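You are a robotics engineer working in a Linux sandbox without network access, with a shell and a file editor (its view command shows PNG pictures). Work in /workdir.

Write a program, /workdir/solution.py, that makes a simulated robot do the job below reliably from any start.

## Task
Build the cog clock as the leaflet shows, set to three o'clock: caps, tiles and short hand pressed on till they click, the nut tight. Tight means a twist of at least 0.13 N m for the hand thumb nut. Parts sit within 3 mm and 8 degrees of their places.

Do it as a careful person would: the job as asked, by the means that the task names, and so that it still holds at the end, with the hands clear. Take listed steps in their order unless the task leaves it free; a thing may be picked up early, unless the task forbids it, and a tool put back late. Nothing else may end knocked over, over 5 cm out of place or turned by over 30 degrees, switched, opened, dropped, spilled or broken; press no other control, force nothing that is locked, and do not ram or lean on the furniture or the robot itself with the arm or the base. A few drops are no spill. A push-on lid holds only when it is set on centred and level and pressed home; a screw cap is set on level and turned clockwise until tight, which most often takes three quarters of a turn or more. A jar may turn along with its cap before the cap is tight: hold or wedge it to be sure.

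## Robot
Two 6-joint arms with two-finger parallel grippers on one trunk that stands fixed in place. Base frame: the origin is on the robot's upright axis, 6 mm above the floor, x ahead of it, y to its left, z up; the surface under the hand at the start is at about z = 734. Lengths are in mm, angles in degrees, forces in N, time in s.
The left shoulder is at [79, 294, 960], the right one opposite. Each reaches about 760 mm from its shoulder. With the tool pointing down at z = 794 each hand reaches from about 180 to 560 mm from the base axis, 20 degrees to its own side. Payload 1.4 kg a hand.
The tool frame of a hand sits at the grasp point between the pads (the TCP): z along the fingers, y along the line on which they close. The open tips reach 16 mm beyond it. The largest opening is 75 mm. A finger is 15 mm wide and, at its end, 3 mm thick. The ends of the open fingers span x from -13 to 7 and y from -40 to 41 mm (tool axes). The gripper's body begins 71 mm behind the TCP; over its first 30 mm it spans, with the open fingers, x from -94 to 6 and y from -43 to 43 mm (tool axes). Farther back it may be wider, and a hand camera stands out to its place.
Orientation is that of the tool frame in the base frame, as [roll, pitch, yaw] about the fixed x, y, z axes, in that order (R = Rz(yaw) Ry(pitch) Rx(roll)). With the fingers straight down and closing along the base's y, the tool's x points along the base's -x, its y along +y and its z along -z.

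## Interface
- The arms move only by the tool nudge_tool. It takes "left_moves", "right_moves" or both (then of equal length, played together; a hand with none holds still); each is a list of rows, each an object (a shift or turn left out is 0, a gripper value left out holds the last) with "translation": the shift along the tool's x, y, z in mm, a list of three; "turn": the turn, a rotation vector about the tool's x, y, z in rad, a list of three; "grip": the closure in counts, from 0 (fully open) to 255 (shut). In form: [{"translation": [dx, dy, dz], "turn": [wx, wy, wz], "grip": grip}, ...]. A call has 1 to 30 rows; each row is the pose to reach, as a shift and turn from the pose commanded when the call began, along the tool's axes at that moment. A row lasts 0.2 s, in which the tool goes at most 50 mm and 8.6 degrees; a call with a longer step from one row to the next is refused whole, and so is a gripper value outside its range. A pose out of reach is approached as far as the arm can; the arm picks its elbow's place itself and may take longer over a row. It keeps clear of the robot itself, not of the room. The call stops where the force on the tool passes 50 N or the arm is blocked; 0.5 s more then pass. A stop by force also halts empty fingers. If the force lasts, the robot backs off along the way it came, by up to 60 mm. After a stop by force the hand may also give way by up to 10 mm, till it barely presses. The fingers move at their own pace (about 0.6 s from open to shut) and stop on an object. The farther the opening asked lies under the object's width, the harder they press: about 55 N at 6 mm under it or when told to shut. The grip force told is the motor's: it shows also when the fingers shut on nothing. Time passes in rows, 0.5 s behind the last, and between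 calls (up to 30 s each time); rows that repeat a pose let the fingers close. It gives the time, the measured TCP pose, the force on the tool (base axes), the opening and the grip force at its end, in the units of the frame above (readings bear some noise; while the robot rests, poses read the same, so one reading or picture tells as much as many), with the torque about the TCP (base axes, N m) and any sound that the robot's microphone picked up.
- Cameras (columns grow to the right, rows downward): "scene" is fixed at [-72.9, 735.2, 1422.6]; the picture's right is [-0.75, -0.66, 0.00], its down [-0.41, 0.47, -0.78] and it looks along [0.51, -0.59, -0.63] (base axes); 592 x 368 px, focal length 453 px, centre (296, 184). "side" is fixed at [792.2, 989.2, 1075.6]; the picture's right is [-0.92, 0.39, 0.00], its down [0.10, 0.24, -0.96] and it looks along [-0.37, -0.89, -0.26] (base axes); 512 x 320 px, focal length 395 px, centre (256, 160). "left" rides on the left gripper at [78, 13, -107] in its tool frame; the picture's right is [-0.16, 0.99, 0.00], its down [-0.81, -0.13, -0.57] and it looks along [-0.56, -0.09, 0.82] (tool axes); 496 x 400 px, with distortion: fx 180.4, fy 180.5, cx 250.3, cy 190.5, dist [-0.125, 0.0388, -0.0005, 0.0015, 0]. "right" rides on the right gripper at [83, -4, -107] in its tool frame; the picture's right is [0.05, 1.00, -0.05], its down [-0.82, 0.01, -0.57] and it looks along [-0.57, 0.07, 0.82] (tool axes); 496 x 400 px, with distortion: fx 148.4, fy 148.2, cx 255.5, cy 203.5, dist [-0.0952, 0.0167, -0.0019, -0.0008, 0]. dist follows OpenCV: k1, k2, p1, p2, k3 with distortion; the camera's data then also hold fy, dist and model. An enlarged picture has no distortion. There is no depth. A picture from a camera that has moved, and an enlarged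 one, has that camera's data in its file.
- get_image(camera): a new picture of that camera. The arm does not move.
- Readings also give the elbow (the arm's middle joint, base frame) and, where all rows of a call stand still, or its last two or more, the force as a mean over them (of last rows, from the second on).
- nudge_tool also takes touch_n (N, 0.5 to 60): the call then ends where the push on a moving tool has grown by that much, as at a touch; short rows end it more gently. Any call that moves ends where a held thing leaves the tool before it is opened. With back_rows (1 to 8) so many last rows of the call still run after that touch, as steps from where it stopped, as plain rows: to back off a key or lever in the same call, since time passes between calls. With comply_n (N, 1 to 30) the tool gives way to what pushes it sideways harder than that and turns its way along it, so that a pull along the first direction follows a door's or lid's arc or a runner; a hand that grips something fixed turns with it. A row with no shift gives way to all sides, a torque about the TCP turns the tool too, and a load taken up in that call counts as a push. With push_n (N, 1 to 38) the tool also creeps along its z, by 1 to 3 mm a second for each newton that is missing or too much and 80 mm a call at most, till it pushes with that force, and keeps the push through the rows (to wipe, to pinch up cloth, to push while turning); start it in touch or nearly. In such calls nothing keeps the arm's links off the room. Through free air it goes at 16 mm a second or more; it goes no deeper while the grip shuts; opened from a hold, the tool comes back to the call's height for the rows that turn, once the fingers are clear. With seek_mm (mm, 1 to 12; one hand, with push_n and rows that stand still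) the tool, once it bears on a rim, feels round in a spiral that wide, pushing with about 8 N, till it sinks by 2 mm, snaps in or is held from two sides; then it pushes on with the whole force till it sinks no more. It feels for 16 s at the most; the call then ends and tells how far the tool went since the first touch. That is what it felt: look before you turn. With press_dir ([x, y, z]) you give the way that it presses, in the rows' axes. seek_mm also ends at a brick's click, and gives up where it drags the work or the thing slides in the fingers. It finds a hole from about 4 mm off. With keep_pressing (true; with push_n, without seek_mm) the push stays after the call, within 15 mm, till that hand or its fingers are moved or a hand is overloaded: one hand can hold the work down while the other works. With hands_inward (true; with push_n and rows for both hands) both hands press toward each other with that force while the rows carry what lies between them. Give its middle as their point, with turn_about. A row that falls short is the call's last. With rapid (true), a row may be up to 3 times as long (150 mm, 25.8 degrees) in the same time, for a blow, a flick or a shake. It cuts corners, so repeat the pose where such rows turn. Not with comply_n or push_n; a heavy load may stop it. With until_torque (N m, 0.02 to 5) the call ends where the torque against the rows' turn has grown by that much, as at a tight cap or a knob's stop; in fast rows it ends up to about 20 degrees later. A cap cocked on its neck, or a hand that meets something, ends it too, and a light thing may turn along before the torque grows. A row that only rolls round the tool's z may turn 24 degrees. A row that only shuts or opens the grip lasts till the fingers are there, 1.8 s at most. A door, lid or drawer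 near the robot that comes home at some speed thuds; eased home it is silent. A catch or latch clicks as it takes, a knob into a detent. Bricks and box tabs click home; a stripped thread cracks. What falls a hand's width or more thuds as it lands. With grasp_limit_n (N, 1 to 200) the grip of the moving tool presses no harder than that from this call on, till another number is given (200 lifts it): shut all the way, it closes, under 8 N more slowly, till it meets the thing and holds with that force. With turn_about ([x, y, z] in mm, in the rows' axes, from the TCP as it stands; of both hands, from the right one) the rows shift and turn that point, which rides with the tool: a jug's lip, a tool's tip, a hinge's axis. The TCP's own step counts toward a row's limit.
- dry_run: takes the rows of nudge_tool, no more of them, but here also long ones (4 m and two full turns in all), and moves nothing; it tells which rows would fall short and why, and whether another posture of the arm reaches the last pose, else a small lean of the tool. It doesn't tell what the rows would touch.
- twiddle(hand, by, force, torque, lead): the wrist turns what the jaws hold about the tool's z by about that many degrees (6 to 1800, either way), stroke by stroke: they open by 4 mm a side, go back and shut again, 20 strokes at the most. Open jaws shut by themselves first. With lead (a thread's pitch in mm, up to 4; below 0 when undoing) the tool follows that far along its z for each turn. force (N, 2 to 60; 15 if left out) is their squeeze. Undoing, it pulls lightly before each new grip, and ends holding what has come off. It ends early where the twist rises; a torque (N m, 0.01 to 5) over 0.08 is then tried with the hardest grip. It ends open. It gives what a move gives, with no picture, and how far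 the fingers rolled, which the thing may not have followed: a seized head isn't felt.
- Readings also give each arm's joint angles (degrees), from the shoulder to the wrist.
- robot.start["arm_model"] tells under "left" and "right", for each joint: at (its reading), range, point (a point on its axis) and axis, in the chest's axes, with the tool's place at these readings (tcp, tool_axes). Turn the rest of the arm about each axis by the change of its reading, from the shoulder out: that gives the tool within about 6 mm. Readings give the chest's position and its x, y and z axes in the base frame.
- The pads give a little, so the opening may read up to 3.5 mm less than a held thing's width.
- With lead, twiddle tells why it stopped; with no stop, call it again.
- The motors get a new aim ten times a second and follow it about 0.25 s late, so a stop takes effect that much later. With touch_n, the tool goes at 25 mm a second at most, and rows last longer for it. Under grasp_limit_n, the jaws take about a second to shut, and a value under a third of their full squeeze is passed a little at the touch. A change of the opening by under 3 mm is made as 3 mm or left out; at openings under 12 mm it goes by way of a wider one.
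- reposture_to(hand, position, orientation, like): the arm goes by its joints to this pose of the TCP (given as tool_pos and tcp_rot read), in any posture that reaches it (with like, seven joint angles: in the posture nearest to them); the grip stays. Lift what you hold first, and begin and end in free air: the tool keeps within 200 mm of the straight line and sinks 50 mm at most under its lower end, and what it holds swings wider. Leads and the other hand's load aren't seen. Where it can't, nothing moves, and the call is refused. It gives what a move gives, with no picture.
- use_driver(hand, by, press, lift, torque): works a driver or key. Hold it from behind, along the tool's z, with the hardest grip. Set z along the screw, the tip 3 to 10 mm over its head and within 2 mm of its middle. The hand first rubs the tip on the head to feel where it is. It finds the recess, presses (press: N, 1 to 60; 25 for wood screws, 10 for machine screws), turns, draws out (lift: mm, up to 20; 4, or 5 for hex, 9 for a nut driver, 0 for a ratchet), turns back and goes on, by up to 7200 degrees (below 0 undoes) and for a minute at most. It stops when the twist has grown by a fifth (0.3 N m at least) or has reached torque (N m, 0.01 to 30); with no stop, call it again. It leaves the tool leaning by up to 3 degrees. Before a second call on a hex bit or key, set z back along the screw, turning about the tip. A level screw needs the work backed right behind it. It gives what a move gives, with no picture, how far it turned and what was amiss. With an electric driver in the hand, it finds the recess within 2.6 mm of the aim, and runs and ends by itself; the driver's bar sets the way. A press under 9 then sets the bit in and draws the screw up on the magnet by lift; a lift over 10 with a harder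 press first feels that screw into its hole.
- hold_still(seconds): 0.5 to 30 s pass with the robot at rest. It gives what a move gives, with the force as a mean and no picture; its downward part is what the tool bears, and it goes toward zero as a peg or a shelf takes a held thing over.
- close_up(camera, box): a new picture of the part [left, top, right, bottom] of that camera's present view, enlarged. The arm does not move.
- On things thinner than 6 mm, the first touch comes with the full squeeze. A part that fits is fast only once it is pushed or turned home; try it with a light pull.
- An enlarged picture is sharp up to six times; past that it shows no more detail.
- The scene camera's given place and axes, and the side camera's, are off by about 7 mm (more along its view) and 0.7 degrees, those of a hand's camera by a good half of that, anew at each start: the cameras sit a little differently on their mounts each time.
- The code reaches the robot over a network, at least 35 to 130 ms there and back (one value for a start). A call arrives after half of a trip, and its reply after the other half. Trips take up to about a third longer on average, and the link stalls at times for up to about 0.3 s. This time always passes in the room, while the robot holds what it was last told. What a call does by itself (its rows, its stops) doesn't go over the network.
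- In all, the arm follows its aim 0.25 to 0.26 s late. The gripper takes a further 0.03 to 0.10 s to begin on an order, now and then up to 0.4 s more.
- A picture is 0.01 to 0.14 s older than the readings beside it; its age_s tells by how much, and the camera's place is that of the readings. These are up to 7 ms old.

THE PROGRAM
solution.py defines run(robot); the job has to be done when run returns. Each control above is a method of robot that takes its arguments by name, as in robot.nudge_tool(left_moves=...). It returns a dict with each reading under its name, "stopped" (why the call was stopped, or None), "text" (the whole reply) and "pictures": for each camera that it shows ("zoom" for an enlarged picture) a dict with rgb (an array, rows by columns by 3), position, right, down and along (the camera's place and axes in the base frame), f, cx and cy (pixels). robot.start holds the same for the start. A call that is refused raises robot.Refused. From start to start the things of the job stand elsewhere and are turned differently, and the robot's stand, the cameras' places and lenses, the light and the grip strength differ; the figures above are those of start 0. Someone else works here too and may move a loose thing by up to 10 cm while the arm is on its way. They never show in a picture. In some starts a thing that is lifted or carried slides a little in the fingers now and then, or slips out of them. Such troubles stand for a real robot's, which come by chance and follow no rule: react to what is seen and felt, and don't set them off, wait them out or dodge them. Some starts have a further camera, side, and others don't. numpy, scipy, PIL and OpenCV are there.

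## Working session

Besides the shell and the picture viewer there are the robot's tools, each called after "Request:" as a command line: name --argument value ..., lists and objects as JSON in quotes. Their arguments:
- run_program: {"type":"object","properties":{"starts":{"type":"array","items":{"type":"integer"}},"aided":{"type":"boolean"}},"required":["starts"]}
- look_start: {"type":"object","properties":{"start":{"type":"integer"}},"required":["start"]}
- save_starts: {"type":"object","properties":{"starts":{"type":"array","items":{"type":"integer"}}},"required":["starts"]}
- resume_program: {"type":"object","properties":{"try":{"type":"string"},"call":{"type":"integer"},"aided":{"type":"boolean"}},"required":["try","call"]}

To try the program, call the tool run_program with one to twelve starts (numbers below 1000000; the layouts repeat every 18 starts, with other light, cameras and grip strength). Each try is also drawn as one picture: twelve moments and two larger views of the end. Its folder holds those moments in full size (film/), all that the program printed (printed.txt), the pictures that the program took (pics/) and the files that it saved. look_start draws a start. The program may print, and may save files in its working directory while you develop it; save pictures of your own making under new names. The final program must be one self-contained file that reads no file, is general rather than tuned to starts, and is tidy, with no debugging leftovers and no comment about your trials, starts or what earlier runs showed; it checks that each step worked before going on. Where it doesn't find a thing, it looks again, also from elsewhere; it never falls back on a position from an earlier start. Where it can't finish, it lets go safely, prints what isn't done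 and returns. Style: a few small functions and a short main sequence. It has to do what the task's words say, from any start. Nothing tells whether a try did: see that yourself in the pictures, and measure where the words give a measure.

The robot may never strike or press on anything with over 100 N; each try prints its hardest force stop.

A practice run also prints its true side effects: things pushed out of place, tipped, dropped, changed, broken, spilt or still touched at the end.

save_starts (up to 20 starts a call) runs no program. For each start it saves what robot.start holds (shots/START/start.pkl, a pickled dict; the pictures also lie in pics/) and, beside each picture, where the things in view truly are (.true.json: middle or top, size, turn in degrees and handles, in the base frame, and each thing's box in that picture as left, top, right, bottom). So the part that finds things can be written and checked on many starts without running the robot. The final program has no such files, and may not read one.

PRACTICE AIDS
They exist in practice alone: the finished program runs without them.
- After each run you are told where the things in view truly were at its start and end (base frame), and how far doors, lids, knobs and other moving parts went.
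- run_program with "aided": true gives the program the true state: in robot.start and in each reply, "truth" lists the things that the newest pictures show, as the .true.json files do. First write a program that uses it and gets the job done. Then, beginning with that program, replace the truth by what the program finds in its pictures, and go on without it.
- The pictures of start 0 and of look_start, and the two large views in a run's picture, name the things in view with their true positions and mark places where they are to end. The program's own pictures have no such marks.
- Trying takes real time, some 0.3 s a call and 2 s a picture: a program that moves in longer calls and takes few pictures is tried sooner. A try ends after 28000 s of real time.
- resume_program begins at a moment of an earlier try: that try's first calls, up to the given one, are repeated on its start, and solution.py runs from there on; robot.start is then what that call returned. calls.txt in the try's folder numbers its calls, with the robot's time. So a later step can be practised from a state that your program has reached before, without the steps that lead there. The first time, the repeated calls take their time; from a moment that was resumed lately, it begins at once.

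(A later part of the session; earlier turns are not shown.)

```bash
cd /workdir && ls && wc -l src/*.py && cat mk.sh && cat t28.py && cat dev3.py
```

```text
an1.pkl
an1.py
an10.py
an11.py
an12.py
an13.py
an14.py
an15.py
an16.py
an17.py
an18.py
an19.py
an2.py
an20.py
an21.py
an22.py
an23.py
an24.py
an25.py
an26.py
an27.py
an28.py
an29.py
an2left.pkl
an2right.pkl
an3.py
an30.py
an31.py
an32.py
an33.py
an34.pkl
an34.py
an35.py
an36.py
an37.py
an38.py
an39.pkl
an39.py
an4.py
an40.py
an41.py
an42.py
an42_32.pkl
an42_37.pkl
an43.py
an44.py
an45.pkl
an45.py
an46.py
an5.py
an6.py
an7.py
an8.py
an9.py
ba0.pkl
ba0.py
base0.py
cal.py
cal_finger.py
cal_panel.py
cal_parts.py
cal_parts2.py
cal_parts3.py
dev1.py
dev2.py
dev3.py
e28.py
e29.py
e30.py
e31.py
e32.py
e33.py
e34.py
e35.py
e36.py
e37.py
e38.py
ed.py
lg.sh
lib.py
mk.sh
mont.py
o32.txt
o37.txt
off.py
pics
runs
sh.py
sh2.py
sh3.py
shots
solution.py
src
src_019
src_020
src_023
src_032
src_037
start0
t1.py
t2.py
t20.py
t21.py
t22.py
t23.py
t24.py
t25.py
t26.py
t27.py
t28.py
t3.py
t4.py
t5.py
t6.py
t7.py
t8.py
t9.py
tr.py
v
   72 src/a_geometry.py
   91 src/b_edges.py
   88 src/c_kit.py
  212 src/d_view.py
   72 src/e_linkage.py
   47 src/f_hand.py
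  125 src/g_bench.py
  194 src/h_arm.py
   92 src/i_calibrate.py
  145 src/j_find.py
  134 src/k_plan.py
  423 src/l_handle.py
 1695 total
#!/bin/bash
cd /workdir; cat src/*.py dev3.py "$@" > solution.py
python - <<'P'
import ast,builtins,symtable,glob
src=''.join(open(f).read() for f in sorted(glob.glob('/workdir/src/*.py'))); ast.parse(open('/workdir/solution.py').read())
top=symtable.symtable(src,'s','exec'); known={s.get_name() for s in top.get_symbols() if s.is_assigned() or s.is_imported()}|set(dir(builtins))
def walk(t):
    for s in t.get_symbols():
        if s.is_global() and s.get_name() not in known: print('UNDEFINED',s.get_name(),'in',t.get_name())
        if t.get_type()=='function' and s.is_local() and not s.is_referenced() and s.get_name() not in('_','self','.0') and src.count(s.get_name())<2: print('unused',s.get_name(),t.get_name())
    for c in t.get_children(): walk(c)
walk(top)
for i,l in enumerate(src.split('\n')):
    if len(l)>120: print('LONG',i+1,l[:60])
print(src.count('\n'),'lines')
P
def main(robot):
    arms,b=restore(robot,42,'long hand'); L,R=arms
    d=[d for i,d in zip(range(257),stream('/workdir/runs/042_start86/D.pkl'))][-1]; p=b.parts[14]
    for a in arms: a.order,a.order_known=a.reading,False
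    L.parked,R.parked,L.jaws,L.part,L.hold=False,True,0,p,d['hold']; p.lose(L.pose@L.hold)
    seat,_=choose_seat(L)
    # same trip, but 70 mm higher: nothing of the robot can touch the panel
    L.glide(shift(70*Z)@L.aim); L.anchor(); L.glide(shift(70*Z)@L.aim)
    L.glide(b.panel@seat@shift(90*Z)@inverse(L.hold),25)
    try: track_panel(L); print('panel in place')
    except Setback as e: print(e)
    for p in b.parts[-2:]: build_in(arms,p)
    withdraw(arms)

# ---- development harness (not part of the final file): logs to log.txt, pictures to D.pkl (stream), states to S.pkl
import pickle,time,traceback,os,builtins,sys,functools
cv2.setNumThreads(1)
np.set_printoptions(suppress=True,linewidth=170,precision=1)
START=int(os.getcwd().split('start')[-1]); _LOGF=open('log.txt','w',buffering=1); _DF=open('D.pkl','wb'); _SF=open('S.pkl','wb')
T0=time.time(); G=dict(n=0,t=0,pic=-1,rt=0.,arms=[],q=0)
def print(*a): builtins.print('%4.0f c%d p%d'%(G['t'],G['n'],G['pic']),*a,file=_LOGF)
def pv(T): return np.r_[T[:3,3],turn_of(T)]
def extra(t): return ' | '.join(l for l in t.split('\n') if l and not l.startswith(('left_','right_','chest','time','left joints','right joints','stops so far')) and 'joints allow' not in l)
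class Counting:
    def __init__(s,r): s._r=r; s.start=r.start; s.Refused=r.Refused
    def __getattr__(s,n):
        f=getattr(s._r,n)
        def g(**k):
            t=time.time()
            if t-T0>M.get('LIMIT',3600): raise TimeoutError
            try: r=f(**k)
            finally: G['n']+=1; G['rt']+=time.time()-t
            G['t']=r.get('time') or G['t']; e=extra(r['text'])
            if e and (n!='close_up' or 'heard' in e): print('   !',n,e[:200])
            return r
        return g
def wrap(owner,name):
    def deco(after):
        f=owner[name] if isinstance(owner,dict) else getattr(owner,name)
        def g(*a,**k): return after(f,*a,**k)
        owner.__setitem__(name,g) if isinstance(owner,dict) else setattr(owner,name,g)
    return deco
M=globals()
@wrap(Arm,'__init__')
def _(f,s,*a): f(s,*a); G['arms'].append(s)
@wrap(Arm,'look')
def _(f,s,centre,radius):
    v=f(s,centre,radius); G['pic']+=1
    pickle.dump(dict(tag=sys._getframe(2).f_code.co_name,side=s.side,rgb=v.image.astype(np.uint8),f=v.focal,cx=v.centre[0]+.5,cy=v.centre[1]+.5,pose=v.pose,clear=np.packbits(v.clear),centre=np.array(centre),radius=radius,t=G['t'],tool=s.pose,opening=s.opening,hold=s.hold,part=s.part and s.part.name,panel=s.bench.panel,scale=s.bench.scale,n=G['n'],done=[p.done for p in s.bench.parts]),_DF); _DF.flush()
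    return v
@wrap(M,'match')
def _(f,*a,**k): r=f(*a,**k); G['q']=r[0]; G['P']=r[1]; G.setdefault('qs',[]).append(r); return r
def snap(tag):
    arms=G['arms']; b=arms[0].bench
    pickle.dump(dict(tag=tag,n=G['n'],pic=G['pic'],bench={k:v for k,v in vars(b).items() if k not in('parts','shape')},arms=[{**{k:v for k,v in vars(a).items() if k in('offsets','mount','bracket','order','jaws','order_known','parked','hold','clicked')},'part':a.part and b.parts.index(a.part)} for a in arms],parts=[(p.pose,p.trust,p.last_seen,p.done) for p in b.parts]),_SF); _SF.flush()
def where(p): b=G['arms'][0].bench; return '%s z%+.1f tilt %.0f'%(p.pose[:2,3].round(),apply(p.pose,p.points)[:,2].min()-b.mat_pose[2,3],tilt(p.pose))
@wrap(M,'calibrate')
def _(f,arms,b): f(arms,b); print('calibrated',pv(b.panel),'%.3f'%b.scale,*[a.offsets for a in arms]); peek(arms[0].robot,'scene',apply(b.mat_pose,(0,310,110)),330,'leaflet.png'); snap('survey')
@wrap(M,'survey')
def _(f,arms,b): f(arms,b); print('surveyed',b.mat.ravel(),'missing',[p.name for p in b.parts if p.pose is None])
@wrap(M,'search')
def _(f,arms,p): print(' search',p.name,p.last_seen); f(arms,p)
@wrap(M,'rate')
def _(f,*a): r=f(*a); G.setdefault('hits',[]).append(r); return r
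@wrap(M,'identify')
def _(f,v,b,spot,*a,**k):
    old=[p.pose for p in b.parts]; f(v,b,spot,*a,**k); G['qs']=[]
    top=' '.join('%s %.2f'%(h[2].name,h[0]) for h in sorted(G['hits'],key=lambda h:-h[0])[:2])
    new=[p for p,o in zip(b.parts,old) if p.pose is not o]
    print('  id' if new else '  no',*[p.name+' '+where(p) for p in new] or [spot.round()],'(',top,')'); G['hits']=[]
@wrap(M,'build_in')
def _(f,arms,p): p.done or (snap(p.name),print('PART',p.name)); return f(arms,p)
@wrap(M,'choose_grip')
def _(f,arms,p,d):
    a,g,direct=r=f(arms,p,d); T=p.pose@g; print(' plan',a.side,'lean %.0f/%.0f j4 %.0f'%(180-tilt(g),180-tilt(T),a.linkage.angles(T)[2]),'direct' if direct else 'STAGED','cost %.1f'%trouble(a,p,p.pose,g[None])[0]); return r
@wrap(Arm,'creep')
def _(f,s,P):
    e=lambda:apply(s.pose,16*Z)-apply(P,16*Z); e0=e(); n=G['n']; f(s,P); 'p0' in G or print('  creep',e0,G['n']-n,e(),'F',s.force)
@wrap(M,'sight_held')
def _(f,a,*x):
    h=a.hold; G['qs']=[]
    try: return f(a,*x)
    finally:
        d=np.r_[a.hold[:3,3]-h[:3,3],turn_of(a.hold@inverse(h))]; G['qh']=G['qs'][0][0] if G['qs'] else 0
        if sys._getframe(2).f_code.co_name=='pick' or abs(d).max()>1.5 or G['qh']<.2: print('  held',*['%.2f'%q for q,_ in G['qs']],'vis %.1f'%G.get('vis',1),'open',G.get('soft'),'%s/%s'%(a.opening,a.reply[a.side+'_gripper_force']),d)
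@wrap(M,'match_panel')
def _(f,*a): G['qs']=[]; r=f(*a); G['q']=max(q for q,_ in G['qs']); return r
@wrap(M,'track_panel')
def _(f,a,*v):
    old=a.bench.panel
    try: G['pan']=f(a,*v); return G['pan']
    finally:
        d=pv(inverse(old)@a.bench.panel)[[0,1,5]]
        if G['q']<.28 or abs(d).max()>4: print('  panel %.2f'%G['q'],d)
@wrap(M,'sight_seat')
def _(f,a,seat): r=f(a,seat); print('  seat %.2f %.2f'%(G['qh'],G['q']),pv(inverse(r[0])@a.pose@a.hold),'F',a.force); return r
@wrap(M,'choose_seat')
def _(f,a): r=f(a); print('  seatcost %.1f j4 %.0f'%(r[1],a.linkage.angles(a.bench.panel@r[0]@inverse(a.hold))[2])); return r
@wrap(M,'set_down')
def _(f,arms,a): p=a.part; f(arms,a); print(' set down',p.name,p.last_seen)
@wrap(M,'press')
def _(f,a,h): G['F']=[]; f(a,h); print('  press',G.pop('F')[:-1],'clicked' if a.bench.clicked else 'NO CLICK')
@wrap(M,'choose_prop')
def _(f,a,T):
    r=f(a,T); print('  prop',None if r is None else '%s lean %.0f dist %.0f'%(apply(inverse(a.bench.panel)@r,16*Z).round(),180-tilt(r),norm(r[:3,3]-T[:3,3]))); return r
@wrap(M,'ready_stroke')
def _(f,a,*x):
    if G.pop('rs',None): print('  MISS',G['rs0'])
    n=G['n']; s=f(a,*x); G['rs']=G['rs0']='r%.1f n%d %s'%(x[-1],G['n']-n,apply(a.pose-s[0],16*Z)); return s
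@wrap(Arm,'grip')
def _(f,a,j,**k):
    f(a,j,**k)
    if j==0 and k: G['soft']='%s/%s'%(a.opening,a.reply[a.side+'_gripper_force'])
@wrap(Bench,'unhidden')
def _(f,*a): r=f(*a); G['vis']=r[1]; return r
@wrap(M,'sight_seated')
def _(f,a,p,P):
    q,e=f(a,p,P)
    try: return q,e
    finally: print('  confirm %.2f'%q,e[:3,3],'tilt %.0f'%tilt(e),'' if p.round else 'yaw %.1f'%turn_of(e)[2])
@wrap(M,'tighten')
def _(f,arms,p): snap('tighten'); G['p0']=arms[0].bench.panel; f(arms,p); t=100*np.array(G['tw']); print('TIGHT',len(t),'base %.0f sd %.1f'%(np.median(t),t[:50].std()),*np.round(t[-12:]-np.median(t)).astype(int),'panel',pv(inverse(G['p0'])@arms[0].bench.panel)[[0,1,5]])
@wrap(M,'turn_nut')
def _(f,a,s,tw):
    G['tw']=tw; n=len(tw); G['Z']=[]; z=apply(a.pose,16*Z)[2]; o=a.opening; r=f(a,s,tw); print('  stroke',np.round(100*np.array(tw[n:])).astype(int),'T' if r else '','o%.1f dz%.0f'%(o,max(G.pop('Z')[:-2])-z),G.pop('rs'),pv(inverse(G['p0'])@a.bench.panel)[[0,1,5]]); return r
@wrap(Arm,'play')
def _(f,s,poses,*a,**k):
    f(s,poses,*a,**k)
    if 'Z' in G: G['Z'].append(apply(s.pose,16*Z)[2])
    if 'F' in G: G['F'].append(round(norm(s.force)))
_run=run
def run(robot):
    t=time.time()
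    try: (M.get('main') or _run)(Counting(robot))
    except Exception: print(traceback.format_exc()[-1200:])
    b=G['arms'][0].bench; snap('end')
    print('END real %.0f s, in calls %.0f, cpu %.0f'%(time.time()-t,G['rt'],time.process_time()),'rss',__import__('resource').getrusage(0).ru_maxrss//1000,'panel moved',pv(inverse(b.mat_pose)@b.panel)[[0,1,5]])
def stream(path):
    with open(path,'rb') as f:
        while f.peek(1): yield pickle.load(f)
def restore(robot,run,tag):
    S=[s for s in stream(f'/workdir/runs/{run:03d}_start{START}/S.pkl') if s['tag']==tag][0]; now=robot.start; robot.start=pickle.load(open(f'/workdir/shots/{START}/start.pkl','rb'))
    b=Bench(); arms=[Arm(robot,s,b) for s in ('left','right')]; arms[0].partner,arms[1].partner=arms[::-1]
    b.set_out(S['bench']['panel'],S['bench']['scale']); vars(b).update(S['bench'])
    for a,x in zip(arms,S['arms']): a.note(now); vars(a).update(x); a.part=None if x['part'] is None else b.parts[x['part']]
    for p,x in zip(b.parts,S['parts']): p.pose,p.trust,p.last_seen,p.done=x
    G['n']=S['n']; return arms,b
def peek(robot,cam,centre,radius,name):
    c=robot.start['pictures'].get(cam)
    if c is None: return
    l=apply(inverse(camera_pose(c)),centre); u=l[:2]/l[2]*c['f']+[c['cx'],c['cy']]; r=radius/l[2]*c['f']*np.array([1,.7])
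    cv2.imwrite(name,robot.close_up(camera=cam,box=np.clip([u-r,u+r],0,c['rgb'].shape[1::-1]).ravel().round().tolist())['pictures']['zoom']['rgb'][...,::-1])
```

```bash
cd /workdir && cat src/a_*.py src/b_*.py src/c_*.py src/d_*.py
```

```text
"""Builds the cog clock: finds each part by its edges, then steers it onto its pin by sight and touch."""
import contextlib
import itertools
import re

import cv2
import numpy as np
from scipy.optimize import least_squares
from scipy.spatial import KDTree
from scipy.spatial.transform import Rotation

X, Y, Z = np.eye(3)


# ---------------------------------------------------------------- poses (4 x 4, mm and degrees)

def shift(*offset):
    pose = np.eye(4)
    pose[:3, 3] = np.ravel(offset)
    return pose


def turn(vector):
    pose = np.eye(4)
    pose[:3, :3] = cv2.Rodrigues(np.radians(vector))[0]
    return pose


def turn_of(pose):
    return Rotation.from_matrix(pose[:3, :3]).as_rotvec(degrees=True)


def at(position, attitude):
    pose = np.eye(4)
    pose[:3, :3], pose[:3, 3] = attitude[:3, :3], position
    return pose


def inverse(pose):
    return at(-pose[:3, :3].T @ pose[:3, 3], pose.T)


def apply(pose, points):
    return np.asarray(points, float) @ pose[:3, :3].T + pose[:3, 3]


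def norm(vectors):
    return np.linalg.norm(vectors, axis=-1)


def unit(vectors):
    return vectors / (norm(vectors)[..., None] + 1e-12)


def angle(a, b):
    return np.degrees(np.arccos(np.clip(unit(a) @ unit(b), -1, 1)))


def tilt(pose):
    return angle(pose[:3, 2], Z)


def level(pose):
    return at(pose[:3, 3], swing(pose[:3, 2], Z) @ pose)


def swing(a, b):
    """The shortest turn that takes direction a to direction b."""
    axis = np.cross(a, b)
    return turn(unit(axis if norm(axis) > 1e-9 else np.cross(a, [.6, .7, .4])) * angle(a, b))


# ---------------------------------------------------------------- shapes as tables of edge points

# A row holds: point, tangent, the normals of the two faces that meet there, kind, and polarity
# (1 where the picture is brighter on the left of the tangent, -1 where darker, 0 where it may be either).
RIDGE, GROOVE, OUTLINE = 0, 1, 2


def circle(radius=1.0, count=36):
    a = np.linspace(0, 2 * np.pi, count, endpoint=False)
    return radius / np.cos(np.pi / count) * np.c_[np.cos(a), np.sin(a)]


def rounded_box(length, width, radius):
    a = np.radians([q * 90 + d for q in range(4) for d in (0, 30, 60, 90)])
    corners = np.repeat([[1, 1], [-1, 1], [-1, -1], [1, -1]], 4, axis=0)
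    return corners * [length / 2 - radius, width / 2 - radius] + radius * np.c_[np.cos(a), np.sin(a)]


def segment(a, b, normals, kind, polarity=0, step=1.6):
    count = max(1, round(norm(b - a) / step))
    return [[*(a + (b - a) * (i + .5) / count), *unit(b - a), *normals[0], *normals[1], kind, polarity]
            for i in range(count)]


def flat(polygon, z, polarity=0, step=1.6):
    """Edges of a figure on a face that looks up; polygons run anticlockwise."""
    points = np.c_[polygon, np.full(len(polygon), z)]
    return np.array([row for a, b in zip(points, np.roll(points, -1, 0))
                     for row in segment(a, b, (Z, Z), RIDGE, polarity, step)])


def loft(sections, stands=False):
    """Edges of a body given by its sections, (polygon, height) from the foot up."""
    rings = np.array([np.c_[polygon, np.full(len(polygon), z)] for polygon, z in sections])
    after = np.roll(rings, -1, 1)
    walls = unit(np.cross((after - rings)[:-1], np.diff(rings, axis=0)))
    lid = np.tile(Z, (1, rings.shape[1], 1))
    faces = np.concatenate([lid if stands else -lid, walls, lid])
    rows = []
    for level, i in np.ndindex(rings.shape[:2]):
        kind = GROOVE if stands and level == 0 else RIDGE
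        rows += segment(rings[level, i], after[level, i], faces[level:level + 2, i], kind)
        if level:
            rows += segment(rings[level - 1, i], rings[level, i], walls[level - 1, [i - 1, i]], OUTLINE)
    return np.array(rows)


def solid(polygon, profile, stands=False):
    return loft([(np.multiply(polygon, factor), z) for factor, z in profile], stands)


def moved(edges, pose):
    edges = edges.copy()
    edges[:, :12] = (edges[:, :12].reshape(-1, 3) @ pose[:3, :3].T).reshape(-1, 12)
    edges[:, :3] += pose[:3, 3]
    return edges


def behind(points, eye, posts):
    """Which points are hidden from the eye by upright cylinders (x, y, radius, foot, top)."""
    hidden = np.zeros(len(points), bool)
    ray = eye - points + 1e-9
    for x, y, radius, foot, top in posts:
        ends = (np.array([[foot + .2], [top - .2]]) - points[:, 2]) / ray[:, 2]
        first, last = np.clip(ends.min(0), 0, 1), np.clip(ends.max(0), 0, 1)
        offset = points[:, :2] - [x, y]
        nearest = np.clip(-(offset * ray[:, :2]).sum(1) / norm(ray[:, :2]) ** 2, first, last)
        hidden |= (last > first) & (norm(offset + nearest[:, None] * ray[:, :2]) < radius - .2)
    return hidden


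class Shape:
    def __init__(self, edges, posts=()):
        self.edges, self.posts = np.vstack(edges), list(posts)

    def scaled(self, factor):
        return Shape([self.edges * np.r_[[factor] * 3, np.ones(11)]], np.multiply(self.posts, factor))

    def turned_part(self, radius):
        """The edges within the radius that look the same however the shape is turned about its axis."""
        out = norm(self.edges[:, :2])
        return Shape([self.edges[(abs((self.edges[:, :2] * self.edges[:, 3:5]).sum(1)) < .15 * out) & (out < radius)]])

    def visible(self, eye):
        e = self.edges
        view = eye - e[:, :3]
        one, two = (view * e[:, 6:9]).sum(1) > 0, (view * e[:, 9:12]).sum(1) > 0
        e = e[np.choose(e[:, 12].astype(int), [one | two, one & two, one != two])]
        return e[~behind(e[:, :3], eye, self.posts)]


# ---------------------------------------------------------------- the kit, at its nominal size

FACE_HEIGHT, PANEL_RADIUS, MAT_THICKNESS, MAT_BORDER = 28, 120, 11, 8


def polar(radius, angles):
    return np.c_[radius * np.cos(angles), radius * np.sin(angles)]


def on_dial(hour, radius, height=0):
    """A place in the panel's frame: z up from its face, y toward twelve o'clock."""
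    return shift(radius * np.sin(hour * np.pi / 6), radius * np.cos(hour * np.pi / 6), height)


def panel_shape():
    def pin(radius, foot, top):
        return solid(circle(1, 12), [(radius, foot), (radius, top - 1.2), (radius - 1.2, top)], True)

    edges = [flat(circle(114, 120), 0, -1, 9), flat(circle(118, 120), 0, 1, 9), pin(2, 57, 64.6),
             solid(circle(1, 24), [(7, 0), (7, 40)], True), solid(circle(1, 18), [(4.5, 40), (4.5, 47.5)], True)]
    posts = [(0, 0, 7, 0, 40), (0, 0, 4.5, 40, 56), (0, 0, 2, 56, 65)]
    for hour in range(12):
        if hour % 3:
            edges.append(moved(flat(circle(3, 12), 0, 1), on_dial(hour, 100)))
        else:
            edges.append(moved(pin(2.5, 0, 5.8), on_dial(hour, 98)))
            posts.append((*on_dial(hour, 98)[:2, 3], 2.5, 0, 5))
    for hour in range(0, 12, 2):
        place, (collar, top) = on_dial(hour, 50), (1, 11) if hour % 4 else (14, 32)
        edges += [moved(flat(circle(6, 24), collar, 1), place), moved(pin(2.5, collar, top), place)]
        posts += [(*place[:2, 3], 6, 0, collar), (*place[:2, 3], 2.5, collar, top)]
    return Shape(edges, posts)


def cog_shape(teeth, spokes, radius):
    flanks = 2 * np.pi / teeth * np.add.outer(np.arange(teeth), [-.308, -.141, .141, .308]).ravel()
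    edges = [flat(polar(radius - np.tile([4, 0, 0, 4], teeth), flanks), 4, step=3),
             solid(circle(), [(8.9, 4), (8.9, 11.8)], True), flat(circle(2.95, 16), 12.2, -1)]
    half, across = np.pi / spokes, np.linspace(-1, 1, 7)
    for middle in half * np.arange(1, 2 * spokes, 2):
        window = [polar(r, middle + steps * (half - 2 / r))
                  for r, steps in ((radius - 9.1, across), (11.6, across[::-2]))]
        edges.append(flat(np.vstack(window), 4, step=2.5))
    return Shape(edges, [(0, 0, radius, 0, 4), (0, 0, 8.9, 4, 12)])


def strokes(lines, width, z):
    boxes = []
    for a, b in np.array(lines, float):
        side = unit(b - a)[::-1] * [width / 2, -width / 2]
        boxes.append(np.float32([a + side, b + side, b - side, a - side]))
    edges = np.vstack([flat(box, z, -1) for box in boxes])
    return edges[[all(cv2.pointPolygonTest(box, tuple(p), True) < .05 for box in boxes) for p in edges[:, :2]]]


def hole_below(radius):
    return moved(flat(circle(radius, 20), 0), turn(180 * X))


def tile_shape(numeral, length):
    letters = {"I": (3.6, [(0, 0)]), "V": (9, [(0, -3.35), (0, 3.35)]), "X": (9, [(-3.7, 3.7), (3.7, -3.7)])}
    x, lines = -sum(letters[letter][0] for letter in numeral) / 2, []
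    for width, legs in map(letters.get, numeral):
        lines += [[(x + width / 2 + foot, -6), (x + width / 2 + head, 6)] for foot, head in legs]
        x += width
    underline = [[(1.9 - length / 2, -7.4), (length / 2 - 1.9, -7.4)]]
    return Shape([solid(rounded_box(length, 18, 2), [(1, 0), (1, 10)]), hole_below(2.7),
                  strokes(lines, 2.06, 10.4), strokes(underline, 1.28, 10.4)],
                 [(k * (length / 2 - 9), 0, 9, 0, 10) for k in (-1, 1)])


def hand_shape(length, neck, spade, height, hole):
    half = [(neck + 7, spade), (neck, 1.8), (8, 2.8), (-8, 3.5), (-16, 4.1)]
    outline = np.array([(length, 0)] + half + [(x, -y) for x, y in half[::-1]])
    blade = [(x, 0, 1.5, 0, 2) for x in np.arange(-14, length - 2, 6)]
    return Shape([solid(outline, [(1, 0), (1, 2)]), solid(circle(), [(9, 0), (9, height)]), flat(hole, height, -1, 1)],
                 [(0, 0, 9, -1, height)] + blade)


def cap_shape():
    return Shape([solid(circle(), [(8, .5), (8, 9), (5, 11)]), hole_below(2.7)], [(0, 0, 8, 0, 9)])


def nut_shape():
    return Shape([solid(circle(), [(8.6, .8), (8.6, 9.2), (7.8, 10)]), flat(circle(3.05, 16), 10),
                  flat(circle(2.3, 16), 9.3, -1), hole_below(2.5)], [(0, 0, 8.6, .8, 9.2)])


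# ---------------------------------------------------------------- matching shapes to a picture

SPINS = np.array([turn(by * Z) for by in range(0, 360, 2)])
COMPASS = circle(1, 12)[:6]


def camera_pose(picture):
    u, _, v = np.linalg.svd(np.column_stack([picture["right"], picture["down"], picture["along"]]))
    return at(picture["position"], u @ v)


def edge_features(image):
    """Four channels: the doubled direction of colour edges, and the direction in which it gets brighter."""
    image = cv2.GaussianBlur(image, (0, 0), .7)
    light = cv2.GaussianBlur(image.mean(2), (0, 0), 2)[..., None] + 15
    gx, gy = (cv2.Scharr(image, -1, *order) / (32 * light) for order in ((1, 0), (0, 1)))
    doubled = np.dstack([(gx * gx - gy * gy).sum(2), 2 * (gx * gy).sum(2)])
    rising = np.dstack([gx.mean(2), gy.mean(2)])
    floor = .03 ** 2 + .25 * cv2.dilate(norm(doubled), np.ones((5, 5)))
    return np.dstack([doubled / (norm(doubled) + floor)[..., None],
                      rising / np.sqrt(norm(rising) ** 2 + floor / 1.5)[..., None]])


def edge_codes(normals, polarity):
    nx, ny = normals.T
    either = polarity == 0
    return np.c_[either * (nx * nx - ny * ny), either * 2 * nx * ny, polarity * nx, polarity * ny]


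def sample(image, pixels):
    grid = pixels.reshape(len(pixels), -1, 2).astype(np.float32)
    values = cv2.remap(image, grid, None, cv2.INTER_LINEAR, borderMode=cv2.BORDER_REPLICATE)
    return values.reshape(pixels.shape[:-1] + image.shape[2:])


def balanced(support, normals):
    """The support for edge points, averaged so that it is high only if edges of every direction have some."""
    weights = (normals @ COMPASS.T) ** 4
    return ((support @ weights / (weights.sum(0) + 3)).min(-1) + support.mean(-1)) / 2


class View:
    """An enlarged picture, with the camera's pose and a mask of what is clear of the robot's fingers."""

    def __init__(self, picture, pose):
        self.image = picture["rgb"].astype(np.float32)
        self.smooth = cv2.GaussianBlur(self.image, (0, 0), .8)
        self.focal, self.centre = picture["f"], np.array([picture["cx"], picture["cy"]]) - .5
        self.pose = pose
        self.clear = np.pad(np.ones(np.subtract(self.image.shape[:2], 6), np.uint8), 3)
        self.cache = {}

    def project(self, points):
        local = apply(inverse(self.pose), points)
        return local[..., :2] / np.maximum(local[..., 2:], 1) * self.focal + self.centre

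    def rays(self, pixels):
        flat_rays = (np.asarray(pixels) - self.centre) / self.focal
        return np.concatenate([flat_rays, np.ones_like(flat_rays[..., :1])], -1) @ self.pose[:3, :3].T

    def on_level(self, pixels, height):
        rays, eye = self.rays(pixels), self.pose[:3, 3]
        return eye + rays * (height - eye[2]) / np.minimum(rays[..., 2:], -1e-3)

    def depth(self, point):
        return (point - self.pose[:3, 3]) @ self.pose[:3, 2]

    def cover(self, corners):
        hull = cv2.convexHull(np.clip(self.project(corners), -2e4, 2e4).astype(np.int32))
        cv2.fillConvexPoly(self.clear, hull, 0)
        self.cache = {}

    def features(self, shrink, blur):
        if (shrink, blur) not in self.cache:
            image, clear = (cv2.resize(layer, None, fx=1 / shrink, fy=1 / shrink, interpolation=cv2.INTER_AREA)
                            for layer in (self.image, self.clear))
            features = edge_features(image) * clear[..., None]
            self.cache[shrink, blur] = cv2.GaussianBlur(features, (0, 0), blur) if blur else features
        return self.cache[shrink, blur]

    def edges(self, shape, pose, masked=True):
        """The shape's edge points in sight: place, pixel, normal in the picture and polarity."""
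        rows = shape.visible(apply(inverse(pose), self.pose[:3, 3]))
        points = apply(pose, rows[:, :3])
        pixels = self.project(points)
        along = unit(self.project(apply(pose, rows[:, :3] + .01 * rows[:, 3:6])) - pixels)
        keep = sample(self.clear, pixels) > 0 if masked and len(rows) else slice(None)
        return points[keep], pixels[keep], (along[:, ::-1] * [1, -1])[keep], rows[keep, 13]

    def quality(self, shape, pose):
        """How well edges of all directions bear the pose out: about 0 by chance, 0.5 for a good match."""
        _, pixels, normals, polarity = self.edges(shape, pose)
        if len(pixels) < 12:
            return 0.
        shrink = int(np.clip(round(self.focal / self.depth(pose[:3, 3]) / 2.2), 1, 5))
        seen = sample(self.features(shrink, 0), (pixels + .5) / shrink - .5)
        in_sight = len(pixels) / len(self.edges(shape, pose, masked=False)[0])
        return balanced((seen * edge_codes(normals, polarity)).sum(1), normals) * min(in_sight / .55, 1)

    def warmth(self, point):
        """The log of red over blue round about a point."""
        ring = np.vstack([circle(4, 12), circle(6, 12)]) @ self.pose[:3, :2].T
        return np.clip(np.median(np.log(sample(self.smooth, self.project(point + ring)) + 10) @ [1, 0, -1]), -.6, .9)

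    def slide(self, shape, pose, reach, grain):
        """Slides the shape across the line of sight, up to reach mm in steps of grain mm: [(score, pose), ...]."""
        depth = self.depth(pose[:3, 3])
        shrink = max(1, round(grain * self.focal / depth))
        features = self.features(shrink, .8)
        _, pixels, normals, polarity = self.edges(shape, pose, masked=False)
        cells = np.round((pixels + .5) / shrink - .5).astype(int)
        room = int(reach * self.focal / depth / shrink) + 1
        keep = ((cells > -room) & (cells < np.add(features.shape[1::-1], room - 1))).all(1)
        if depth < 20 or not keep.any():
            return [(0., pose)]
        low, high = cells[keep].min(0), cells[keep].max(0) + 1
        (x, y), codes = (cells[keep] - low).T, edge_codes(normals, polarity)[keep]
        stamp = np.zeros((*(high - low)[::-1], 4), np.float32)
        np.add.at(stamp, (y, x), codes)
        window = cv2.warpAffine(features, np.c_[np.eye(2), room - low], tuple(map(int, high - low + 2 * room)))
        sums = cv2.matchTemplate(window, stamp, cv2.TM_CCORR).T
        summits = sums == cv2.dilate(sums, np.ones((3, 3)))
        peaks = np.argwhere(summits)[np.argsort(-sums[summits])[:12]]
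        scores = balanced((window[y + peaks[:, 1:], x + peaks[:, :1]] * codes).sum(2), normals[keep]) * keep.mean()
        steps = (peaks - room) * shrink * depth / self.focal @ self.pose[:3, :2].T
        return [(scores[best], shift(steps[best]) @ pose) for best in np.argsort(-scores)[:4]]

    def spin(self, shape, pose):
        """The pose, turned about the shape's own axis to where it matches best."""
        rows = shape.edges[shape.edges[:, 11] > .99]
        ends = [self.project(apply(pose, points @ SPINS[:, :3, :3].transpose(0, 2, 1)))
                for points in (rows[:, :3], rows[:, :3] + .01 * rows[:, 3:6])]
        normals = (unit(ends[1] - ends[0])[..., ::-1] * [1, -1]).reshape(-1, 2)
        shrink = max(1, round(.7 * self.focal / self.depth(pose[:3, 3])))
        seen = sample(self.features(shrink, .8), (ends[0] + .5) / shrink - .5)
        scores = (seen * edge_codes(normals, np.tile(rows[:, 13], len(SPINS))).reshape(seen.shape)).sum((1, 2))
        return pose @ SPINS[scores.argmax()]

    def offsets(self, shape, pose, reach):
        """Distances (px) from the shape's edges to the picture's, their weights and their slopes by the pose."""
        points, pixels, normals, polarity = self.edges(shape, pose)
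        if len(points) == 0:
            return np.zeros(0), np.zeros(0), np.zeros((0, 6))
        steps = np.arange(-reach - 1, reach + 1.01, .5)
        lines = pixels[:, None] + steps[:, None] * normals[:, None]
        along = normals[:, None, ::-1] * [1.2, -1.2]
        profile = sum(sample(self.smooth, lines + k * along) for k in (-1, 0, 1)) / 3
        change, steps = profile[:, 2:] - profile[:, :-2], steps[1:-1]
        strength = norm(change) / (profile.mean((1, 2))[:, None] + 20) * (change.sum(2) * polarity[:, None] >= 0)
        before, here, after = strength[:, :-2], strength[:, 1:-1], strength[:, 2:]
        merit = ((here > before) & (here >= after)) * np.sqrt(here) * np.exp(-(steps[1:-1] / reach) ** 2)
        best = np.arange(len(points)), merit.argmax(1)
        found = merit[best] > 0
        bend = np.minimum(before[best] - 2 * here[best] + after[best], -1e-9)
        offset = steps[1:-1][best[1]] + found * .25 * (before[best] - after[best]) / bend
        weight = found * np.clip(here[best] / .1, 0, 1) / (1 + (2 * offset / reach) ** 2) ** 2
        local = apply(inverse(self.pose), points)
        slope = np.c_[normals, -(normals * local[:, :2]).sum(1) / local[:, 2]] * self.focal / local[:, 2:]
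        slope = slope @ self.pose[:3, :3].T
        return offset, weight, np.c_[np.radians(np.cross(points - pose[:3, 3], slope)), slope]


def fit(views, shape, pose, doubt, reaches=(8, 5, 3, 2)):
    """Draws the shape onto the pictures' edges; doubt is how far off its tilt, turn and place may be."""
    expected, prior = pose, np.repeat(doubt, (2, 1, 3)) ** -2.
    for reach in reaches:
        for _ in range(5):
            offset, weight, slope = map(np.concatenate, zip(*(view.offsets(shape, pose, reach) for view in views)))
            weight = weight * 2 / reach ** 2
            back = np.r_[turn_of(expected @ inverse(pose)), expected[:3, 3] - pose[:3, 3]]
            step = np.linalg.solve(slope.T @ (slope * weight[:, None]) + np.diag(prior),
                                   slope.T @ (weight * offset) + prior * back)
            pose = at(pose[:3, 3] + step[3:], turn(step[:3]) @ pose)
            if np.all(abs(slope @ step) < reach / 15):
                break
    return pose


def match(view, shape, guesses, reach, doubt=(8, 8, 10), grain=.8, tries=3):
    """The best fit near any of the guessed poses: (quality, pose)."""
    slid = sorted((hit for guess in guesses for hit in view.slide(shape, guess, reach, grain)), key=lambda hit: -hit[0])
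    fitted = [fit([view], shape, pose, doubt) for _, pose in slid[:tries]]
    return max(((view.quality(shape, pose), pose) for pose in fitted), key=lambda hit: hit[0])


def fit_rim(view, pose, radius, span):
    """Moves a rough pose of the panel so that its brass rim lies on the ring that the picture shows."""
    a, radii = np.radians(np.arange(0, 360, 3)), radius + np.arange(-span, span, .7)
    pixels = view.project(apply(pose, radii[:, None] * np.c_[np.cos(a), np.sin(a), 0 * a][:, None]))
    colour = np.log(sample(view.smooth, pixels) + 10)
    rise = colour[:, 4:] - colour[:, :-4]
    brass = np.clip(rise[..., 0], 0, 1) * (rise[..., 0] - rise[..., 2]) * sample(view.clear, pixels[:, 2:-2])
    rows = np.flatnonzero(brass.max(1) > .03)
    if len(rows) < 20:
        return pose
    columns, a = brass[rows].argmax(1) + 2, a[rows]
    waves = np.c_[1 + 0 * a, np.cos(a), np.sin(a), np.cos(2 * a), np.sin(2 * a)]
    draws = np.random.default_rng(0).integers(len(rows), size=(300, 6))
    ovals = (np.linalg.pinv(waves[draws]) @ radii[columns][draws][..., None])[..., 0]
    close = abs(ovals @ waves.T - radii[columns]) < 2
    rays, eye = view.rays(pixels[rows, columns][close[close.sum(1).argmax()]]), view.pose[:3, 3]

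    def misfit(change):
        back = inverse(pose @ at(change[3:], turn(change[:3])))
        origin, directions = apply(back, eye), rays @ back[:3, :3].T
        hits = origin - directions * origin[2] / directions[:, 2:]
        return np.r_[norm(hits) - radius, change * np.repeat([.15, .02], 3)]

    change = least_squares(misfit, np.zeros(6), loss="soft_l1").x
    return pose @ at(change[3:], turn(change[:3]))
```

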